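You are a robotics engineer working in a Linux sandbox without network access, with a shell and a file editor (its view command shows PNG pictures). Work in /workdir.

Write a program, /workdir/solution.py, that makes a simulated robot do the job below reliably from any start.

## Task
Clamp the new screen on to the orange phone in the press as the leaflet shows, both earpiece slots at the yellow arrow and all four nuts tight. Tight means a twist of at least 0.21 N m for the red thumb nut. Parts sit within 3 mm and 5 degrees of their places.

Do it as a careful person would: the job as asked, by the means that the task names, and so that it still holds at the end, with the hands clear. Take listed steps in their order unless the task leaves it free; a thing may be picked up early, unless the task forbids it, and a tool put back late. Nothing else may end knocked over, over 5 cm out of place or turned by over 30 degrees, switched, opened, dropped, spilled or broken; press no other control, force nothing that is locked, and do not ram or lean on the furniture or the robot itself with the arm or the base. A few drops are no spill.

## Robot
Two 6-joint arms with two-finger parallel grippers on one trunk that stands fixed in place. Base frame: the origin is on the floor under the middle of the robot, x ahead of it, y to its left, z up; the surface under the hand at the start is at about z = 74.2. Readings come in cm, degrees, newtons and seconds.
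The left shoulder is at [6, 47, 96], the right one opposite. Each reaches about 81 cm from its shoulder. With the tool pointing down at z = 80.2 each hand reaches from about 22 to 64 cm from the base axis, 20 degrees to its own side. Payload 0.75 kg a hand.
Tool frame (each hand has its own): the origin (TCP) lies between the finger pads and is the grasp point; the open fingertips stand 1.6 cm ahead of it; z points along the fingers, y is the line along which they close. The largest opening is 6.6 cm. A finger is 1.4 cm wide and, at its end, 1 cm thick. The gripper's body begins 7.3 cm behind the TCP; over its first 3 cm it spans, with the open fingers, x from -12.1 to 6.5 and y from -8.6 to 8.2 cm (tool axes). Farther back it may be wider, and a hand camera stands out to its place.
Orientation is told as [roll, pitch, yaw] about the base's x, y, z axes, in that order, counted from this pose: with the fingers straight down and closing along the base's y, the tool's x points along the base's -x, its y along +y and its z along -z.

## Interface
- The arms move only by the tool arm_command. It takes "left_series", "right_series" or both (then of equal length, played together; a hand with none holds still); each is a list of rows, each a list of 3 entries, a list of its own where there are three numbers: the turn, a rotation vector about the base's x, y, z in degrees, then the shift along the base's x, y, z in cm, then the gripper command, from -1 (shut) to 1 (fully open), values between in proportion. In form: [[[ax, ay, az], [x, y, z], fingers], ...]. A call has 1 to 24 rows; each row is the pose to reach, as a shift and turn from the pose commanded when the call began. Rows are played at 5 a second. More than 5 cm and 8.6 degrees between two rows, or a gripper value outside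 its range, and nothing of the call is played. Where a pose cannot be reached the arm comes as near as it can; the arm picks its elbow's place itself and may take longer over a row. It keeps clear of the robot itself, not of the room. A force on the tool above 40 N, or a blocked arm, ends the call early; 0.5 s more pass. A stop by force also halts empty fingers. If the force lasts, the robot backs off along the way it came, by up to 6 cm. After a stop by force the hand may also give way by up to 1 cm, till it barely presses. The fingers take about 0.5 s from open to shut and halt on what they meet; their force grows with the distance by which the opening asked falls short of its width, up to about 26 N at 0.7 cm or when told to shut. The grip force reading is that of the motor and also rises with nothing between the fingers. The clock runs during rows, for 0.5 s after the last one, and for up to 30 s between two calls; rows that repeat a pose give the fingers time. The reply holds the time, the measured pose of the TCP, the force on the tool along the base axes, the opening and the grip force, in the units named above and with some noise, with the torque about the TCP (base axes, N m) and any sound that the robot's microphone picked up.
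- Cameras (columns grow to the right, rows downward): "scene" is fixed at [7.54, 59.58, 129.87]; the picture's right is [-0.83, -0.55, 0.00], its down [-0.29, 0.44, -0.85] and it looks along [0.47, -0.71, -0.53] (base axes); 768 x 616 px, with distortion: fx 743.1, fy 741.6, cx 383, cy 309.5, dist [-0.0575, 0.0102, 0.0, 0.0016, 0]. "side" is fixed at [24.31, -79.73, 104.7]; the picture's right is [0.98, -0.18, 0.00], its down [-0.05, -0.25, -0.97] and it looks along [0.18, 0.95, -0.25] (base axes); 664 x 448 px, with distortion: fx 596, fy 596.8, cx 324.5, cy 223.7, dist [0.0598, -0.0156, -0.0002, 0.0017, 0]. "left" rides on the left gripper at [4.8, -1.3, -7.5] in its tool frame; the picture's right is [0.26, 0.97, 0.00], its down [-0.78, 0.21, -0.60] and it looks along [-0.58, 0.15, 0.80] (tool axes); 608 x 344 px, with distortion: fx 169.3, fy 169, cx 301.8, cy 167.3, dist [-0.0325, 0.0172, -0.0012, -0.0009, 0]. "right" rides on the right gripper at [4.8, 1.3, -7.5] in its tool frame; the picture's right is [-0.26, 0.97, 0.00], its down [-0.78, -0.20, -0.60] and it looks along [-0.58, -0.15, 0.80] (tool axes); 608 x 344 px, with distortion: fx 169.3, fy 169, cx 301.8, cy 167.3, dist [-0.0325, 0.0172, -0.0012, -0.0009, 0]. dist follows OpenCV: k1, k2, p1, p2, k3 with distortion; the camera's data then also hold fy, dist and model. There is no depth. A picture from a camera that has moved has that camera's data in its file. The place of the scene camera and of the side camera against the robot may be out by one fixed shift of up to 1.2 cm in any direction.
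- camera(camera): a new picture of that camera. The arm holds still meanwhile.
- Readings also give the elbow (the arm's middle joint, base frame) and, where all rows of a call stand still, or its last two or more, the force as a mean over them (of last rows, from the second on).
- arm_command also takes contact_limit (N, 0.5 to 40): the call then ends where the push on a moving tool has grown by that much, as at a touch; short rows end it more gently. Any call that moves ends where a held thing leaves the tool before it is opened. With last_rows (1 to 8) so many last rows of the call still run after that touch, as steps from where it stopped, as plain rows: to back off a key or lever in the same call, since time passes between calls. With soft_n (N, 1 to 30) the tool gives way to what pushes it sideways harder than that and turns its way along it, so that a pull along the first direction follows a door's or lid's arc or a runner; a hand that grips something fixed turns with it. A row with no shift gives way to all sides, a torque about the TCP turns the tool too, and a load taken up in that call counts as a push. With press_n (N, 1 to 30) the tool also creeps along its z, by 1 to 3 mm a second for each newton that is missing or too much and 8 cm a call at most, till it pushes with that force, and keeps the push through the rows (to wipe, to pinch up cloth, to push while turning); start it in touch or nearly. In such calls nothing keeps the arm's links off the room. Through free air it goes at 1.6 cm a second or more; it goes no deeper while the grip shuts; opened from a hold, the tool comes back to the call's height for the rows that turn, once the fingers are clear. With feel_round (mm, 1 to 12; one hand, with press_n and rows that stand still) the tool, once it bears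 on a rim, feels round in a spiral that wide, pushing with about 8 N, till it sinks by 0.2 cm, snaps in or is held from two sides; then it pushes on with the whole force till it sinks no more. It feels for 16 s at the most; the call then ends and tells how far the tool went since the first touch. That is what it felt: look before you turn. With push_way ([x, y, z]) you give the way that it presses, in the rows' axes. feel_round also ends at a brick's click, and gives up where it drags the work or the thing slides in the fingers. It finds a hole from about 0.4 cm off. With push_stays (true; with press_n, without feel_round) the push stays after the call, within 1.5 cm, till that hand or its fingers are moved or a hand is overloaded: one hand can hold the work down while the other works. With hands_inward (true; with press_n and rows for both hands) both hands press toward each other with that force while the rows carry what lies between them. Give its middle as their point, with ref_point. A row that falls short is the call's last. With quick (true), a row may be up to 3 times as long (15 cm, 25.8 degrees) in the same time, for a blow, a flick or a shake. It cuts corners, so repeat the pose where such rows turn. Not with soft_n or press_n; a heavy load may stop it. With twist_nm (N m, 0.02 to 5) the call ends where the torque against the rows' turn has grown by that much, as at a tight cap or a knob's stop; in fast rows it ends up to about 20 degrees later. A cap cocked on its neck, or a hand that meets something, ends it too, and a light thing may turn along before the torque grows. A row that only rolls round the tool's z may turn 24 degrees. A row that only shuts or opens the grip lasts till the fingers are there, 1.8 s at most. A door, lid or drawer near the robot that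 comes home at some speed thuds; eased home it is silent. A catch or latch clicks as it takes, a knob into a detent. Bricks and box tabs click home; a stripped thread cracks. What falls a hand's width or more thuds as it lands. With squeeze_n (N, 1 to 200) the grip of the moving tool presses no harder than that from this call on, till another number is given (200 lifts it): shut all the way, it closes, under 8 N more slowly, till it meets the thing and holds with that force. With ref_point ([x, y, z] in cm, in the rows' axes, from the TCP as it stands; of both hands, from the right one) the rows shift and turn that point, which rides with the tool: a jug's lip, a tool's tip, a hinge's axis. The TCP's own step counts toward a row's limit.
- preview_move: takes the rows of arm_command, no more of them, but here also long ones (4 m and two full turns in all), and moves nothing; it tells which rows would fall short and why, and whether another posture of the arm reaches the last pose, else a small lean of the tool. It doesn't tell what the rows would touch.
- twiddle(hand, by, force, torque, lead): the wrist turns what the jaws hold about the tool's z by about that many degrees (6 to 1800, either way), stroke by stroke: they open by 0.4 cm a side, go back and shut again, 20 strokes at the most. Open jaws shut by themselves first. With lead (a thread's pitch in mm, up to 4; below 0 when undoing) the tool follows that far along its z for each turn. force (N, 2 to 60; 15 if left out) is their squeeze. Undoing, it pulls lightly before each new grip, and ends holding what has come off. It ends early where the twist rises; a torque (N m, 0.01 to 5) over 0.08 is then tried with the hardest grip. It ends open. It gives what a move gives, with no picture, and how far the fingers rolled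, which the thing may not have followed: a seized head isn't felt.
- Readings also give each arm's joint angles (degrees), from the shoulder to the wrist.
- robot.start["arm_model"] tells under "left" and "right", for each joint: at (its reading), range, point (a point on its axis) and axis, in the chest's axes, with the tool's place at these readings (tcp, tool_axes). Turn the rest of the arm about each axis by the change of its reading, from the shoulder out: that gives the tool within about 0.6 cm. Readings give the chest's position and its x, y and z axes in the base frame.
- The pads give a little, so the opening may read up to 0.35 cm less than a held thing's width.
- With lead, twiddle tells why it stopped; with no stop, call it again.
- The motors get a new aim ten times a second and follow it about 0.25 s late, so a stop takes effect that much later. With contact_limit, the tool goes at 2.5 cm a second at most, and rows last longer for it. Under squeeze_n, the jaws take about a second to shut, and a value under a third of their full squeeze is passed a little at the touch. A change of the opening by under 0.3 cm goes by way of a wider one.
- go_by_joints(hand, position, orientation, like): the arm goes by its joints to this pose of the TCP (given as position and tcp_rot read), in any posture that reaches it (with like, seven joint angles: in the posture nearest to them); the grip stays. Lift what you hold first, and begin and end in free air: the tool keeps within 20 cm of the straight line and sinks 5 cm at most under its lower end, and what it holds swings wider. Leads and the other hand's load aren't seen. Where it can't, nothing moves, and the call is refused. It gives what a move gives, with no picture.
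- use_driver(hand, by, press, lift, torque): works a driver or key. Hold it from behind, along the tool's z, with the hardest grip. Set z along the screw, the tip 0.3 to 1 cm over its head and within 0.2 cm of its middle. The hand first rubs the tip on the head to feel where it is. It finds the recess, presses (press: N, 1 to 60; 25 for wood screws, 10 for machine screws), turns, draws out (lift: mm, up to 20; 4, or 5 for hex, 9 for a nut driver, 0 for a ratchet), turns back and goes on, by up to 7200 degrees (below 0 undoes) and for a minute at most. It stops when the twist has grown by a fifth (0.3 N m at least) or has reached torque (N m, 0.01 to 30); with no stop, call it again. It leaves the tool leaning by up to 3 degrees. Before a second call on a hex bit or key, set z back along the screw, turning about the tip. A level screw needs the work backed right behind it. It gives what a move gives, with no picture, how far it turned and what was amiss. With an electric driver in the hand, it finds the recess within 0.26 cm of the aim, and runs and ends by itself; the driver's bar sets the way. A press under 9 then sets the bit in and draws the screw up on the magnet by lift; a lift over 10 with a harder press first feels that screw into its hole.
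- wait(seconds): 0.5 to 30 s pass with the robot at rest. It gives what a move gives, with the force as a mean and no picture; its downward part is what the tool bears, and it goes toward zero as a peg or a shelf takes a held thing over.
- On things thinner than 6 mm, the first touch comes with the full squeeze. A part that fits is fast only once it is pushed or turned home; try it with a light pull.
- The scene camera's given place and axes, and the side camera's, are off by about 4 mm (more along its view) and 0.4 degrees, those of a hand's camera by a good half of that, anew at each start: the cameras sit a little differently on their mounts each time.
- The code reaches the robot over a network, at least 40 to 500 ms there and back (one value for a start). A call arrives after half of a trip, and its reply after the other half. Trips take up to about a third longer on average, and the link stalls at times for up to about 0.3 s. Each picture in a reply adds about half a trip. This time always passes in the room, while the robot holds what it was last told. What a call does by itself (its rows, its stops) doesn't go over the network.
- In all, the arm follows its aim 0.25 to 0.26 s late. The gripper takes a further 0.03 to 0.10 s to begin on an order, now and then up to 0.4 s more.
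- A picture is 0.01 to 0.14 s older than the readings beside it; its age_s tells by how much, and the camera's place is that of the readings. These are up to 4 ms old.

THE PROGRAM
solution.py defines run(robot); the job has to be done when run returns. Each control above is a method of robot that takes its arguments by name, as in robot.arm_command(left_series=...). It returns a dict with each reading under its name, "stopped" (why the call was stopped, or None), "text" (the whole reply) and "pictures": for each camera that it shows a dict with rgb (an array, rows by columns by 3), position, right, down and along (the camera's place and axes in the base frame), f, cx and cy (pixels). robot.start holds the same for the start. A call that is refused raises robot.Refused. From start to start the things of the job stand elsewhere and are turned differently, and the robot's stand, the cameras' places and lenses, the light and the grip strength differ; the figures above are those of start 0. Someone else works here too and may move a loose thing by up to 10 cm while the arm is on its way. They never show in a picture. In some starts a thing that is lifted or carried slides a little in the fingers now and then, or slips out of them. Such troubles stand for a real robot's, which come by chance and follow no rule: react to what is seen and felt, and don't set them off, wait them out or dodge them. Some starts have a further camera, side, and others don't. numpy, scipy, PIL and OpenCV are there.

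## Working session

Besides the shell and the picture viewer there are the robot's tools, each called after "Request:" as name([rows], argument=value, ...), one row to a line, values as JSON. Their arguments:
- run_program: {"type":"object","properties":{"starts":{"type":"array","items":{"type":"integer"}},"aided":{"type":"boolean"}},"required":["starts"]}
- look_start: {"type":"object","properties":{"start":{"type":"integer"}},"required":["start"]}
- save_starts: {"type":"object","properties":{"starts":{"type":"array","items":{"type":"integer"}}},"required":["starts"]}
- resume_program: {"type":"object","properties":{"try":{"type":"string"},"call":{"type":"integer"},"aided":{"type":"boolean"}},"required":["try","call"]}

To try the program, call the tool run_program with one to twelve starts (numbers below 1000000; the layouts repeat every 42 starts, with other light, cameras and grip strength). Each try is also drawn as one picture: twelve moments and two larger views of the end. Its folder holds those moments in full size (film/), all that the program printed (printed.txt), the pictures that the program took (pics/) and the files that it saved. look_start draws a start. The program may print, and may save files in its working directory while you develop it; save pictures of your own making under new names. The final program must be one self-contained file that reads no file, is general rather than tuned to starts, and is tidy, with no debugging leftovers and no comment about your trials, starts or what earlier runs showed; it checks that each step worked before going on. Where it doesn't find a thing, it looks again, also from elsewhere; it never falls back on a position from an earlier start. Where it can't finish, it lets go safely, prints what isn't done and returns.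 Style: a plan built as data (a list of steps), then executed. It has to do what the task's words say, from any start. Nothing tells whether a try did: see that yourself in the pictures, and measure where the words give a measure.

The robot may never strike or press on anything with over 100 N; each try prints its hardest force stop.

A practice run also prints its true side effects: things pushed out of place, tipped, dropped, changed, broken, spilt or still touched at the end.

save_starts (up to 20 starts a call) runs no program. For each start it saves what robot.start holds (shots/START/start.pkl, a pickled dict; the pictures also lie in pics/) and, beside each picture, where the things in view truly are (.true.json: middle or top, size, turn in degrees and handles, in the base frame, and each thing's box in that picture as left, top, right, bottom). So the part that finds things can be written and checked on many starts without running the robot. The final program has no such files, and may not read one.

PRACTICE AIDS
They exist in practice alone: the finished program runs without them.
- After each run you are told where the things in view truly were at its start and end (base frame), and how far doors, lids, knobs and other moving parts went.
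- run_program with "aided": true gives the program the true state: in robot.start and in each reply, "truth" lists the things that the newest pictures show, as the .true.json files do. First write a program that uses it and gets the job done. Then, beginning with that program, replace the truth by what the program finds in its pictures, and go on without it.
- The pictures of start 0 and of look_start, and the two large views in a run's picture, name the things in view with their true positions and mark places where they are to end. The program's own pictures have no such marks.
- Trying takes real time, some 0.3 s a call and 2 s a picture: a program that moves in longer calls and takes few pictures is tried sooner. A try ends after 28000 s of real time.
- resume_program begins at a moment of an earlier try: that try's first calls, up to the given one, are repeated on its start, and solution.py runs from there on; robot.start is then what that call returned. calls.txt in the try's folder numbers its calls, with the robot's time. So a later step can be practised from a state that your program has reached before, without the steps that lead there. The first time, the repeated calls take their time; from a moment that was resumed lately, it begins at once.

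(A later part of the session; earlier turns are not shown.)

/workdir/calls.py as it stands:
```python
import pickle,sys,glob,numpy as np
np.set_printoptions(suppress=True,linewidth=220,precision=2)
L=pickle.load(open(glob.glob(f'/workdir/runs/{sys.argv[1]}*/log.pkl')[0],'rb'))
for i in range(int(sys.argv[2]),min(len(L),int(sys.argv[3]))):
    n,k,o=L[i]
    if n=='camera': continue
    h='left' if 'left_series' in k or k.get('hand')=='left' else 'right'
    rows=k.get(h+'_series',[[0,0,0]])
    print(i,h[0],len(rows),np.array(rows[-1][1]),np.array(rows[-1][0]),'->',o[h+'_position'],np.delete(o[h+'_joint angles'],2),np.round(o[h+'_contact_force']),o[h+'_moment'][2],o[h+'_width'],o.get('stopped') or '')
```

View /workdir/v.png

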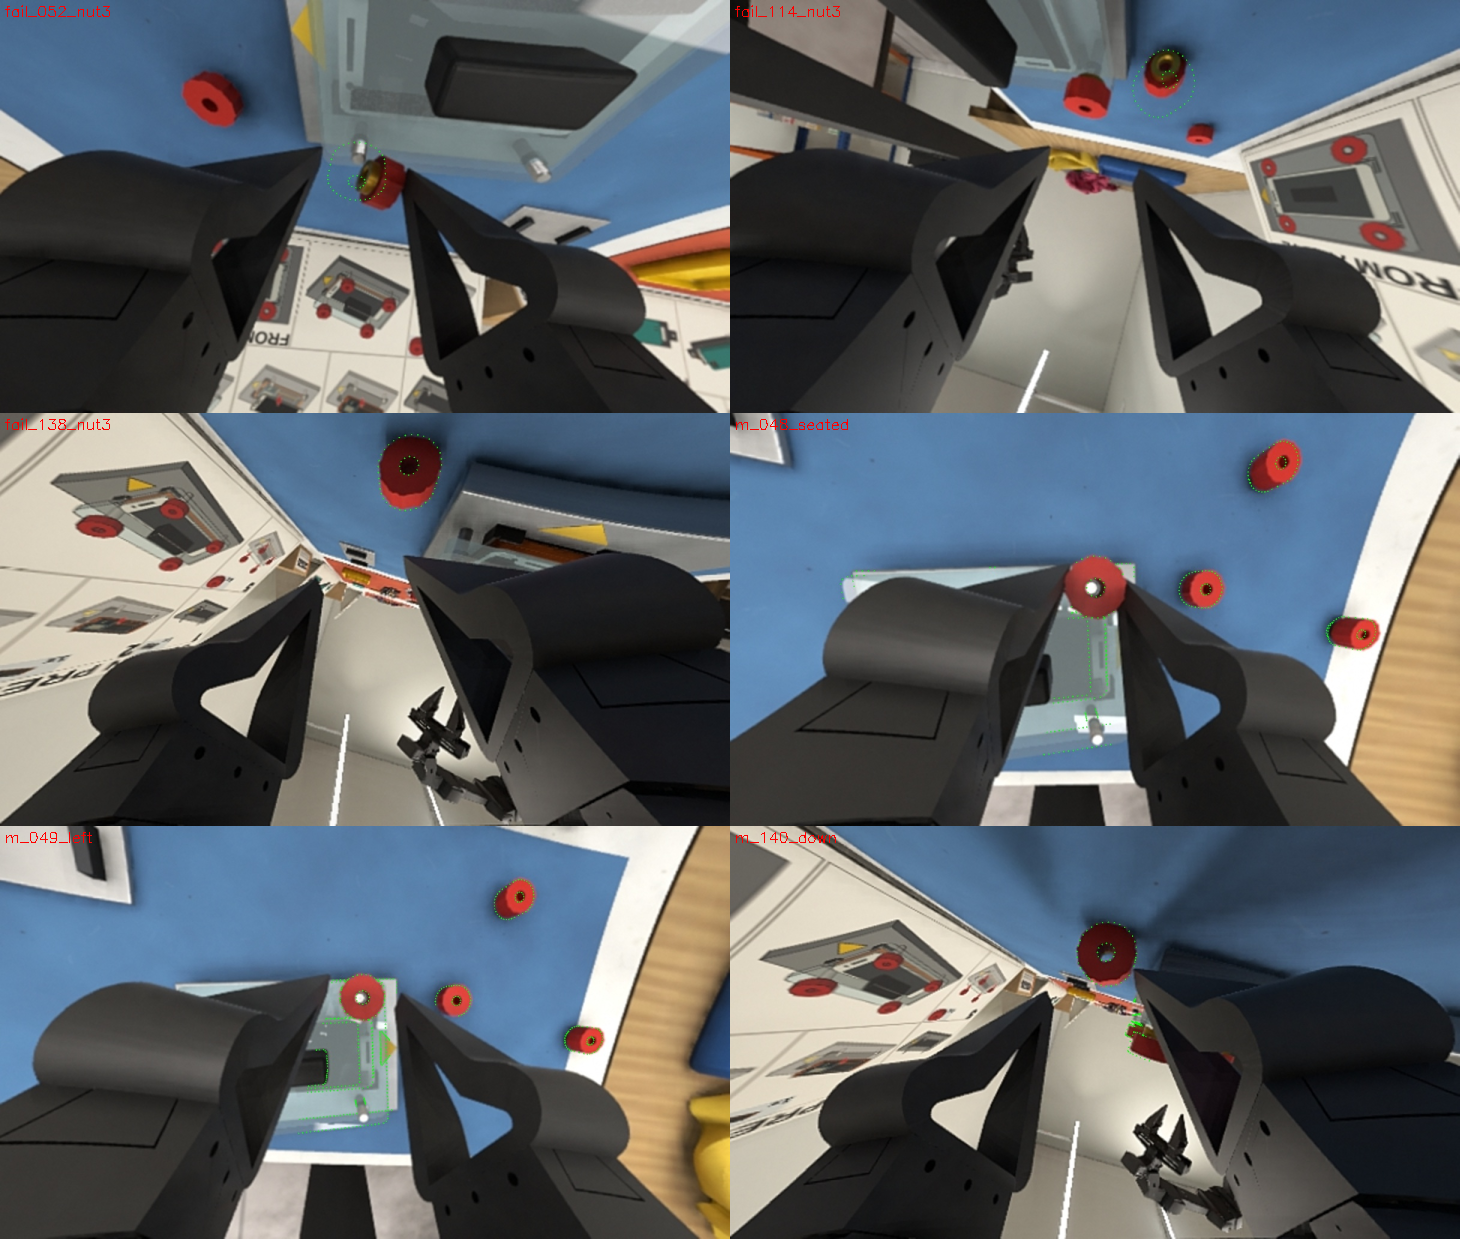

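```bash
cd /workdir && W=175 ./lg 032_start5 | awk '/CHECKPOINT 5/{f=1} /CHECKPOINT 6/{f=0} f' | grep -v "twist\|align" | head -42; python calls.py 032_start5 303 307 | cut -c1-170;python calls.py 032_start5 338 341 | cut -c1-170; python calls.py 032_start5 514 517 | cut -c1-170
```

```text
CHECKPOINT 5 call 220 STEP screw a nut on to stud 2 t=466
#220 t=466 route nut 4 [ 43.36 -25.51 74.21] yaw -0 cost 2.47  right lean 35 skew [0. 0. 0.] w 2.65
#230 t=485 down nut 4 miss [-0.05 -0.03 0.05 -0.19 0.11 -1.18] w 4.38 Fz 5.40 tips [0.45 0.44] z 0.00 tilt 0.0
#233 t=489 lifted nut 4 miss [-0.04 0.08 0.03 0.11 -0.47 -0.99] w 2.73 Fz -7.30 tips [0.42 0.44] z 1.94 tilt 0.6
#241 t=506 hover nut 4 miss [ 0.02 0.03 0.66 -0.21 -0.35 -1.02] w 2.73 Fz 4.10 tips [0.5 0.53] in press [ -5.07 -4.41  5.24  0.38 -0.16 -16.02]
#243 t=509 seated nut 4 miss [ 0.21 -0.  -0.15 0.52 -0.24 -0.93] w 2.73 Fz 3.30 tips [0.48 0.51] in press [ -5.07 -4.22  4.44  0.16  0.55 -15.93]
#251 t=525 hover nut 4 miss [ 0.18 -0.13 0.38 -0.3 -0.01 -0.27] w 2.73 Fz 2.10 tips [0.51 0.56] in press [ -4.91 -4.26  4.96  0.05 -0.3 -15.27]
#253 t=527 seated nut 4 miss [ 0.2  0.01 -0.28 -0.11 0.09 0.59] w 2.72 Fz 6.70 tips [0.54 0.59] in press [ -5.06 -4.26  4.29 -0.08 -0.12 -14.41]
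#258 t=536 hover nut 4 miss [-0.02 -0.08 0.16 -0.67 0.19 -0.39] w 2.71 Fz 2.20 tips [0.58 0.64] in press [ -4.94 -4.47  4.73 -0.1  -0.7 -15.39]
#260 t=538 seated nut 4 miss [ 0.31 0.01 -0.05 0.61 -0.24 0.05] w 2.71 Fz 3.70 tips [0.59 0.66] in press [ -5.08 -4.13  4.54  0.16  0.64 -14.96]
#264 t=546 hover nut 4 miss [ 0.05 0.07 0.42 0.21 -0.09 0.01] w 2.53 Fz 3.70 tips [0.5 0.56] in press [ -5.13 -4.4  5.   0.06  0.22 -14.99]
#266 t=547 seated nut 4 miss [ 0.21 0.03 -0.28 1.42 -0.34 0.37] w 2.55 Fz 5.10 tips [0.65 0.72] in press [ -5.14 -4.24  4.34  0.16  1.46 -14.63]
   v76 right press FAIL 0.41 39/394 0.00
   v76 REGAIN True 0.87 87/347 [-0.19 -0.19 1.76]
#272 t=559 TROUBLE screw a nut on to stud 2 : the right arm was stopped: stopped in row 6 (right hand): the held thing left the tool; the commanded pose is now the measured on
#281 t=597 route nut 1 [ 51.09 -25.76 74.21] yaw 2 cost 2.06  right lean 30 skew [0. 0. 0.] w 2.65
#290 t=623 down nut 1 miss [ 0.06 0.03 -0.03 0.08 -0.34 0.12] w 4.37 Fz 3.60 tips [0.36 0.38] z 0.00 tilt 0.0
#293 t=628 lifted nut 1 miss [-0.04 -0.06 -0.05 0.18 -0.31 0.15] w 2.62 Fz -8.00 tips [0.34 0.36] z 1.96 tilt 0.4
#306 t=654 TROUBLE screw a nut on to stud 2 : the right arm was stopped: stopped in row 7 (right hand): the force on the tool passed its limit at 40 N (the readings are from a
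#314 t=669 aside nut 1 miss [0. 0. 0. 0. 0. 0.] w 3.52 Fz -7.20 tips [3.57 3.54] z -0.00 tilt 0.0
#314 t=669 route nut 1 [39.93 -6.25 74.2 ] yaw 165 cost 0.84  left lean 20 skew [0. 0. 0.] w 2.65
#327 t=694 down nut 1 miss [ 0.02 -0.06 0.  -0.29 -0.41 0.13] w 4.44 Fz 1.40 tips [0.39 0.42] z -0.03 tilt 0.0
#330 t=698 lifted nut 1 miss [ 0.02 0.08 -0.05 -0.02 -0.41 -0.03] w 2.68 Fz -7.50 tips [0.33 0.35] z 1.43 tilt 1.0
#340 t=723 TROUBLE screw a nut on to stud 2 : the left arm was stopped: stopped in row 8 (left hand): the force on the tool passed its limit at 40 N (the readings are from aft
#348 t=738 aside nut 1 miss [0. 0. 0. 0. 0. 0.] w 3.65 Fz -7.10 tips [3.88 3.9 ] z -0.00 tilt 0.0
#348 t=738 route nut 1 [40.04 21.99 74.2 ] yaw -1 cost 0.03  left lean 0 skew [0. 0. 0.] w 2.65
#356 t=750 down nut 1 miss [-0.08 -0.08 0.03 -0.23 -0.1  0.05] w 4.44 Fz 3.60 tips [0.42 0.44] z -0.01 tilt 0.0
#359 t=755 lifted nut 1 miss [-0.07 -0.09 -0.09 -0.1  0.01 0.08] w 2.71 Fz -8.10 tips [0.31 0.31] z 2.06 tilt 0.3
#368 t=773 TROUBLE screw a nut on to stud 2 : the left arm was stopped: stopped in row 8 (left hand): the force on the tool passed its limit at 40 N (the readings are from aft
#378 t=794 aside nut 1 miss [0. 0. 0. 0. 0. 0.] w 3.73 Fz -7.90 tips [3.65 3.66] z -0.01 tilt 0.0
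#378 t=794 route nut 4 [39.76 12.44 78.52] yaw 1 cost 0.03  left lean 0 skew [0. 0. 0.] w 2.65
#383 t=806 stroke left lean 0 sweep 335.00
303 r 8 [-0.36  0.   -0.88] [-0.3   0.24  0.28] -> [40.35, 12.42, 82.75] [  61.2   58.8   44.5   -5.8   44.4 -157.5] [ 3. -0. 25.] 0.01 2.53 
304 r 8 [-0.45 -0.18 -0.87] [-0.95  0.61  0.42] -> [40.24, 12.36, 82.73] [  61.2   58.7   44.6   -5.8   44.6 -157.7] [-11. -24.  26.] 0.06 2.53 
305 r 8 [-0.34 -0.12 -0.85] [-0.63  0.63  0.28] -> [40.19, 12.32, 82.71] [  61.1   58.4   45.2   -5.4   44.2 -158.1] [ 0. -4. 33.] 0.0 2.53 
306 r 8 [-0.29 -0.08 -0.83] [-0.75  0.52 -0.02] -> [40.2, 12.3, 82.84] [  61.    58.8   43.9   -4.8   45.8 -158.6] [ -9. -17.  -0.] 0.03 2.53 stopped in row 7 (right hand
339 l 8 [-0.19 -0.04 -0.95] [-0.32  0.97  0.08] -> [39.67, 11.74, 81.95] [ 53.7  37.8  82.5 -20.7  63.2 -67.5] [-4.  5. 27.] 0.2 2.69 
340 l 8 [-0.07  0.13 -0.91] [0.21 0.52 0.83] -> [39.63, 11.75, 81.99] [ 53.7  37.8  82.4 -20.4  63.4 -67.7] [-1.  0.  4.] -0.12 2.67 stopped in row 8 (left hand): the for
514 r 8 [-0.14  0.07  0.11] [-0.17 -0.24  0.45] -> [39.94, 2.94, 81.33] [  55.7   53.5   52.3    0.2   63.  -154.9] [-4. -7.  3.] 0.07 2.56 
515 r 8 [0.1  0.07 0.2 ] [ 0.09 -0.09 -0.09] -> [40.03, 3.08, 81.59] [  55.8   53.7   51.5    0.    63.6 -154.7] [2. 4. 4.] 0.02 2.56 
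516 r 4 [ 0.03 -0.07 -0.81] [ 0.06  0.12 -0.15] -> [40.08, 3.04, 80.98] [  55.8   54.    51.9   -0.3   62.6 -154.8] [ -9. -13.  -3.] 0.06 2.62 stopped in row 4 (right han
```

```bash
cd /workdir && W=170 ./lg 032_start28 | awk '/CHECKPOINT 8/{f=1} f' | grep -v "align\|  v" | sed 's/  */ /g; s/ P \[[^]]*\]//; s/ w [0-9.]* G [0-9.]*//' | cut -c1-125
```

```text
CHECKPOINT 8 call 632 STEP level the plate t=1308
#632 t=1308 stroke right lean 0 sweep 335.00
#658 t=1345 tight nut 2 335 z 3.90 s0.1 -95.3 5 11 6 1 4 -2 12 1 6 -1 0 11 4 9
#674 t=1370 tight nut 2 249 z 3.78 s0.1 -95.4 0 11 4 9 -2 -1 3 -1 9 5 17 17 38 55
CHECKPOINT 9 call 681 STEP tighten the nuts crosswise t=1383
#681 t=1383 stroke right lean -20 sweep 120.00
#699 t=1411 tight nut 1 120 z 3.99 s0.2 -95.3 15 10 10 17 12 9 10 4 5 9 10
#709 t=1429 tight nut 1 120 z 3.95 s0.3 -95.3 10 17 12 9 10 4 5 9 10 4 -2 4 13 12
#718 t=1446 tight nut 1 120 z 3.91 s0.3 -95.3 4 5 9 10 4 -2 4 13 12 6 3 7 13 18
#728 t=1465 tight nut 1 120 z 3.86 s0.5 -95.3 -2 4 13 12 6 3 7 13 18 5 5 4 11 10
#739 t=1484 tight nut 1 120 z 3.81 s0.1 -95.2 3 7 13 18 5 5 4 11 10 13 0 3 17 24
#750 t=1504 tight nut 1 120 z 3.77 s0.4 -95.2 11 10 13 0 3 17 24 9 2 8 36 27 21 15
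#758 t=1518 tight nut 1 54 z 3.73 s0.6 -95.2 0 3 17 24 9 2 8 36 27 21 15 11 34 14
#765 t=1528 tight nut 1 36 z 3.71 s0.6 -95.2 24 9 2 8 36 27 21 15 11 34 14 29 4 24
#772 t=1539 tight nut 1 51 z 3.70 s0.6 -95.2 8 36 27 21 15 11 34 14 29 4 24 25 25 20
#782 t=1555 tight nut 1 68 z 3.69 s0.9 -95.2 15 11 34 14 29 4 24 25 25 20 21 26 21 15
#789 t=1567 tight nut 1 52 z 3.68 s0.6 -95.2 14 29 4 24 25 25 20 21 26 21 15 26 20 28
#796 t=1579 tight nut 1 43 z 3.67 s0.8 -95.2 24 25 25 20 21 26 21 15 26 20 28 27 0 22
#803 t=1590 tight nut 1 49 z 3.67 s0.8 -95.3 20 21 26 21 15 26 20 28 27 0 22 27 19 30
#810 t=1602 tight nut 1 34 z 3.66 s0.7 -95.3 21 15 26 20 28 27 0 22 27 19 30 32 2 18
#819 t=1614 tight nut 1 65 z 3.67 s0.7 -95.2 27 0 22 27 19 30 32 2 18 14 44 32 33 15
#827 t=1627 tight nut 1 38 z 3.66 s0.6 -95.2 19 30 32 2 18 14 44 32 33 15 36 29 3 15
#835 t=1638 tight nut 1 67 z 3.65 s0.7 -95.3 18 14 44 32 33 15 36 29 3 15 15 35 23 4
#842 t=1649 tight nut 1 45 z 3.64 s0.6 -95.1 32 33 15 36 29 3 15 15 35 23 4 29 8 16
#857 t=1671 tight nut 1 120 z 3.64 s0.3 -95.1 4 29 8 16 23 21 34 19 11 39 18 35 29 25
#868 t=1688 tight nut 1 66 z 3.62 s0.7 -95.0 34 19 11 39 18 35 29 25 33 28 5 30 38 28
#877 t=1701 tight nut 1 13 z 3.62 s0.1 -95.0 11 39 18 35 29 25 33 28 5 30 38 28 37 35
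#879 t=1705 stroke left lean 0 sweep 335.00
#908 t=1752 tight nut 3 335 z 3.90 s0.1 -95.7 6 4 7 6 4 1 7 3 7 7 9 19 14 22
#916 t=1765 tight nut 3 75 z 3.79 s0.6 -95.8 4 1 7 3 7 7 9 19 14 22 11 23 20 30
#926 t=1778 tight nut 3 50 z 3.76 s0.2 -95.7 7 7 9 19 14 22 11 23 20 30 21 -2 40 50
#928 t=1781 stroke right lean 0 sweep 335.00
#957 t=1829 tight nut 4 335 z 4.01 s0.4 -95.7 1 4 9 9 9 8 -2 7 3 3 3 4 4 2
#972 t=1853 tight nut 4 240 z 3.88 s0.2 -97.2 3 3 4 4 2 11 2 3 9 5 10 11 26 47
#974 t=1856 stroke right lean 0 sweep 335.00
#998 t=1896 tight nut 2 121 z 3.80 s0.4 -97.5 9 0 8 5 6 6 9 6 14 20 37 46
#1000 t=1898 stroke right lean -15 sweep 105.00
#1018 t=1922 tight nut 1 68 z 3.71 s0.8 -97.4 31 24 23 16 14 -3 11 31 35 30 16
#1025 t=1933 tight nut 1 49 z 3.69 s0.8 -97.8 31 24 23 16 14 -3 11 31 35 30 16 23 15 16
#1031 t=1943 tight nut 1 48 z 3.67 s0.6 -98.0 23 16 14 -3 11 31 35 30 16 23 15 16 6 32
#1039 t=1955 tight nut 1 46 z 3.67 s0.7 -98.3 11 31 35 30 16 23 15 16 6 32 26 12 35 30
#1046 t=1966 tight nut 1 37 z 3.67 s0.6 -98.2 30 16 23 15 16 6 32 26 12 35 30 26 8 26
#1053 t=1978 TROUBLE tighten the nuts crosswise : the fingers are not on the nut 1
#1055 t=1981 stroke right lean -15 sweep 110.00
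#1072 t=2004 tight nut 1 78 z 3.67 s0.7 -98.5 38 34 24 9 10 8 2 21 24 10
#1079 t=2016 tight nut 1 40 z 3.65 s0.3 -98.4 38 34 24 9 10 8 2 21 24 10 18 47
#1081 t=2020 stroke left lean 0 sweep 335.00
#1091 t=2041 tight nut 3 10 z 3.74 s0.0 -98.7 42 50
#1093 t=2044 stroke right lean 0 sweep 335.00
#1108 t=2073 tight nut 4 25 z 3.77 s0.1 -98.8 9 14 9 33 51
#1110 t=2076 stroke right lean 0 sweep 335.00
#1129 t=2101 tight nut 2 50 z 3.76 s0.7 -98.9 20 20 8 1 15 34 41 39 34 6
#1142 t=2117 tight nut 2 84 z 3.74 s0.7 -98.9 1 15 34 41 39 34 6 13 33 40 32 24 5 47
CHECKPOINT end call 1144
#1144 t=2120 stroke right lean 0 sweep 340.00
CHECK 3 lean 0 0.27:0 0.24:1 0.23:1 0.17:1 0.09:1 0.14:1 0.02:1 0.10:1 0.30:1 0.32:1 0.45:2 0.39:2
#1180 t=2155 stroke right lean -15 sweep 110.00
CHECK 2 lean -15 0.41:0 0.28:0 0.22:0 0.22:0 0.15:0 -0.06:0 0.00:0 0.12:0 0.13:1 0.14:2 0.22:4 0.29:7
#1214 t=2187 stroke left lean 0 sweep 335.00
CHECK 1 lean 0 0.12:1 0.33:1 0.44:2 0.45:3 0.45:3 0.35:3 0.42:4 0.34:4 0.15:4 0.08:4 0.20:4 0.23:4
#1251 t=2228 stroke right lean 0 sweep 335.00
CHECK 0 lean 0 0.23:0 0.13:0 0.10:0 -0.03:0 0.20:0 0.49:1 0.44:3 0.47:3 0.36:3 0.28:3 0.31:4 0.32:4
```

```bash
cd /workdir && grep -B6 "press is not to be seen" runs/032_start28/log.txt runs/032_start39/log.txt | cut -d/ -f2- | cut -c1-170; W=200 ./lg 032_start27 | grep -B9 -A3 "plate does not lie"; grep -B5 -A2 "TROUBLE.*nut 2 is not where" runs/032_start28/log.txt | cut -c1-150; grep -B12 "cannot be seated" runs/032_start5/log.txt | grep -v "  v.* ok" | cut -c1-170
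```

```text
032_start28/log.txt-   v116 right nut 1 ok 0.91 46/50 0.03
032_start28/log.txt-#437 t=883 down nut 1 miss [-0.13 -0.03 -0.27 -0.26 0.38 1.12] w 4.44 Fz 3.60 tips [0.14 0.12] z 0.03 tilt 0.0
032_start28/log.txt-   v117 right press ok 0.71 57/369 0.04 lead 15.54
032_start28/log.txt-   v117 right nut 1 ok 0.90 30/50 0.11
032_start28/log.txt-#440 t=887 lifted nut 1 miss [ 0.  -0.06 -0.21 -0.18 0.65 1.31] w 2.54 Fz -8.20 tips [0.2 0.19] z 1.42 tilt 0.7
032_start28/log.txt-   v118 right nut 1 ok 0.87 28/50 0.11
032_start28/log.txt:#443 t=893 TROUBLE screw a nut on to stud 3 : the press is not to be seen in its place
--
032_start39/log.txt-   v90 right nut 4 ok 0.91 46/50 0.01
032_start39/log.txt-#333 t=683 down nut 4 miss [ 0.1  0.08 0.01 0.08 -0.12 -0.13] w 4.41 Fz 3.00 tips [0.41 0.4 ] z -0.01 tilt 0.0
032_start39/log.txt-   v91 right press ok 0.69 69/382 0.03 lead 22.27
032_start39/log.txt-   v91 right nut 4 ok 0.90 31/50 0.07
032_start39/log.txt-#336 t=687 lifted nut 4 miss [ 0.03 -0.04 -0.06 0.04 -0.19 -0.67] w 2.55 Fz -9.00 tips [0.35 0.34] z 1.81 tilt 0.6
032_start39/log.txt-   v92 right nut 4 ok 0.72 24/50 0.04
032_start39/log.txt:#342 t=704 TROUBLE screw a nut on to stud 3 : the press is not to be seen in its place
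#111 t=240 left screen miss [0. 0. 0. 0. 0. 0.] w 6.61 Fz -7.60 tips [3.79 3.64] in press [-0.01 -0.06 2.38 -0.3  0.31 -0.23]
CHECKPOINT 3 call 111 STEP lay the plate on the screen t=240
#111 t=240 route plate [61.41 -4.19 74.1 ] yaw 98 cost 5.46  right lean 35 skew [ 0.  0. -40.] w 1.75
#127 t=267 down plate miss [ 0.01 0.01 -0.02 0.01 0.17 -0.28] w 6.60 Fz 3.70 tips [1.57 1.59] z -0.08 tilt 0.1
#130 t=270 lifted plate miss [ 0.11 -1.69 0.02 -0.35 0.72 38.17] w 1.77 Fz -9.90 tips [1.61 1.61] z 1.14 tilt 0.4
#135 t=278 hover plate miss [ 0.04 -0.07 2.11 0.21 0.17 -0.07] w 1.77 Fz 2.80 tips [1.58 1.58] in press [ -0.06 -0.03  5.02 -0.36 -0.24 179.93]
#136 t=280 jiggle plate miss [ 0.08 -0.05 0.34 0.46 -0.23 -0.18] w 1.76 Fz 10.00 tips [1.58 1.58] z 3.28 tilt 0.6
#138 t=285 seated plate miss [ 0.18 0.02 0.13 0.55 0.57 -0.51] w 1.78 Fz 8.00 tips [1.57 1.57] in press [ 0.04 -0.17  3.05 -0.94 -0.81 179.48]
#141 t=288 left plate miss [0. 0. 0. 0. 0. 0.] w 2.80 Fz -7.60 tips [5.05 5.07] in press [ 0.09 -0.24  2.96 -1.68  0.21 179.46]
#141 t=288 TROUBLE lay the plate on the screen : the plate does not lie in its place
#143 t=291 route plate [45.11 -6.21 77.18] yaw -85 cost 0.17  right lean 5 skew [0. 0. 0.] w 1.75
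CHECKPOINT 4 call 148 STEP screw a nut on to stud 1 t=300
#148 t=300 route nut 4 [ 43.79 -19.9  74.2 ] yaw -3 cost 0.12  right lean 5 skew [0. 0. 0.] w 2.65
#184 t=367   twist nut 2 335 z 4.38 Mz 0.01 w 2.65 F [13. 12. -3.] P [42.4 -5.35] -94.8 
   v59 right plate ok 1.00 25/78 0.04
   v59 right press ok 0.99 196/391 0.02 lead 6.03
   v59 right nut 2 FAIL 0.06 3/50 0.00
   v59 right nut 2 FAIL 0.08 4/50 0.00
#187 t=372 TROUBLE screw a nut on to stud 1 : the nut 2 is not where it was
   v60 right plate ok 1.00 59/78 0.02
   v60 right press ok 0.88 226/396 0.05 lead 6.58
--
#561 t=1146 route nut 2 [ 46.94 -12.76 78.49] yaw -164 cost 5.76  left lean -50 skew [0. 0. 0.] w 2.65
   v145 left nut 4 ok 0.92 45/50 0.13
   v145 left press ok 1.00 97/394 0.07 lead 16.78
   v145 left nut 2 FAIL 0.42 5/60 0.00
   v145 left nut 2 FAIL 0.23 7/59 0.00
#565 t=1159 TROUBLE screw a nut on to stud 4 : the nut 2 is not where it was
   v146 left plate ok 1.00 78/78 0.07
   v146 left nut 4 ok 0.87 42/50 0.02
#40 t=83 seated phone miss [ 0.04 -0.09 0.11 -0.53 -0.29 0.03] w 5.74 Fz 5.90 tips [0.02 0.02] in press [ 0.1  0.05 1.96 0.3 -0.52 0.03]
#43 t=87 left phone miss [0. 0. 0. 0. 0. 0.] w 6.60 Fz -7.70 tips [3.49 3.53] in press [ 0.09 0.01 1.86 -0.  0.11 -0.31]
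CHECKPOINT 2 call 43 STEP lay the screen on the phone t=87
#43 t=87 route screen [60.66 20.28 75.48] yaw 68 cost 3.18  left lean 5 skew [0. 0. 0.] w 5.75
#50 t=99 down screen miss [ 0.15 -0.  -0.12 0.24 -0.45 0.17] w 6.60 Fz 3.00 tips [-0.52 -0.02] z 1.27 tilt 0.1
#53 t=102 lifted screen miss [ 0.05 0.02 -0.36 0.09 -0.38 0.23] w 5.73 Fz -7.20 tips [-0.72 -0.29] z 2.95 tilt 0.7
#53 t=102 TROUBLE lay the screen on the phone : the screen cannot be seated as it is held
```

```bash
cd /workdir; ls; wc -l src/*.py; cat build.py ed.py
```

```text
__pycache__
a.txt
b.txt
build.py
bundle.py
calls.py
dev.py
e.py
ed.py
hooks.py
job_old.py
kin0.py
lg
lib_t.py
load.py
m1.py
m2.py
m3.py
m4.py
m5.py
m6.py
m7.py
m8.py
m9.py
m9b.py
mont.py
o1.txt
o2.txt
pics
refine.py
runs
shots
sm
solution.py
src
src_old1
src_old2
src_old3
start0
t1.py
t10.py
t11.py
t12.py
t13.py
t14.py
t15.py
t16.py
t2.py
t3.py
t4.py
t5.py
t6.py
t7.py
t8.py
t9.py
t_edge.py
v
v.png
vis0.py
x1.py
x2.py
x3.py
x_check.py
x_drag.py
x_fine.py
x_tight.py
x_tumble.py
  162 src/10_geo.py
  151 src/20_parts.py
  171 src/30_vision.py
  212 src/40_arm.py
   98 src/50_world.py
  176 src/60_eyes.py
  291 src/70_plan.py
  400 src/80_hands.py
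  294 src/90_job.py
 1955 total
"""build.py            clean final file
build.py dev [RUN STEP] [stop=N] [x.py]   with logging; RUN STEP resumes at that step's checkpoint"""
import sys,glob,re
s=''.join(open(f).read().rstrip('\n')+'\n\n' for f in sorted(glob.glob('/workdir/src/*.py'))).rstrip('\n')+'\n'
a=sys.argv[1:]
if a:
    x=[f for f in a if f.endswith('.py')]; stop=next((int(f[5:]) for f in a if f.startswith('stop=')),None); r=[f for f in a[1:] if f[0].isdigit()]; R=None
    if r:
        d=glob.glob(f'/workdir/runs/{r[0]}*')[0]; r[0]=d.split('/')[-1]; call=int(re.search(f'CHECKPOINT {r[1]} call (\\d+)',open(d+'/log.txt').read()).group(1)); R=(r[0],int(r[1]),call); print('resume',d.split('/')[-1],call)
    s+=f"\nimport sys\nsys.path.insert(0,'/workdir')\nRESUME={R!r};STOP={stop}\n"+open('/workdir/hooks.py').read()+''.join(open(f).read() for f in x)
else:
    s=re.sub(r'\n    def mark\(self, \*details\):\n        pass\n','',s); s=re.sub(r'(?m)^ *(self|job)\.mark\(.*\n','',s)
s=re.sub(r'\n{4,}','\n\n\n',s)
open('/workdir/solution.py','w').write(s); compile(s,'solution.py','exec')
import os
def _p(f): return '/workdir/'+f if os.path.exists('/workdir/'+f) else '/workdir/src/'+f
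def sub(f,a,b):
    f=_p(f); s=open(f).read(); assert s.count(a)==1,(f,a,s.count(a)); open(f,'w').write(s.replace(a,b))
def between(f,a,b,new):
    f=_p(f); s=open(f).read(); assert s.count(a)==1,(f,a,s.count(a)); i=s.index(a); j=s.index(b,i) if b else len(s); open(f,'w').write(s[:i]+new+s[j:])
```

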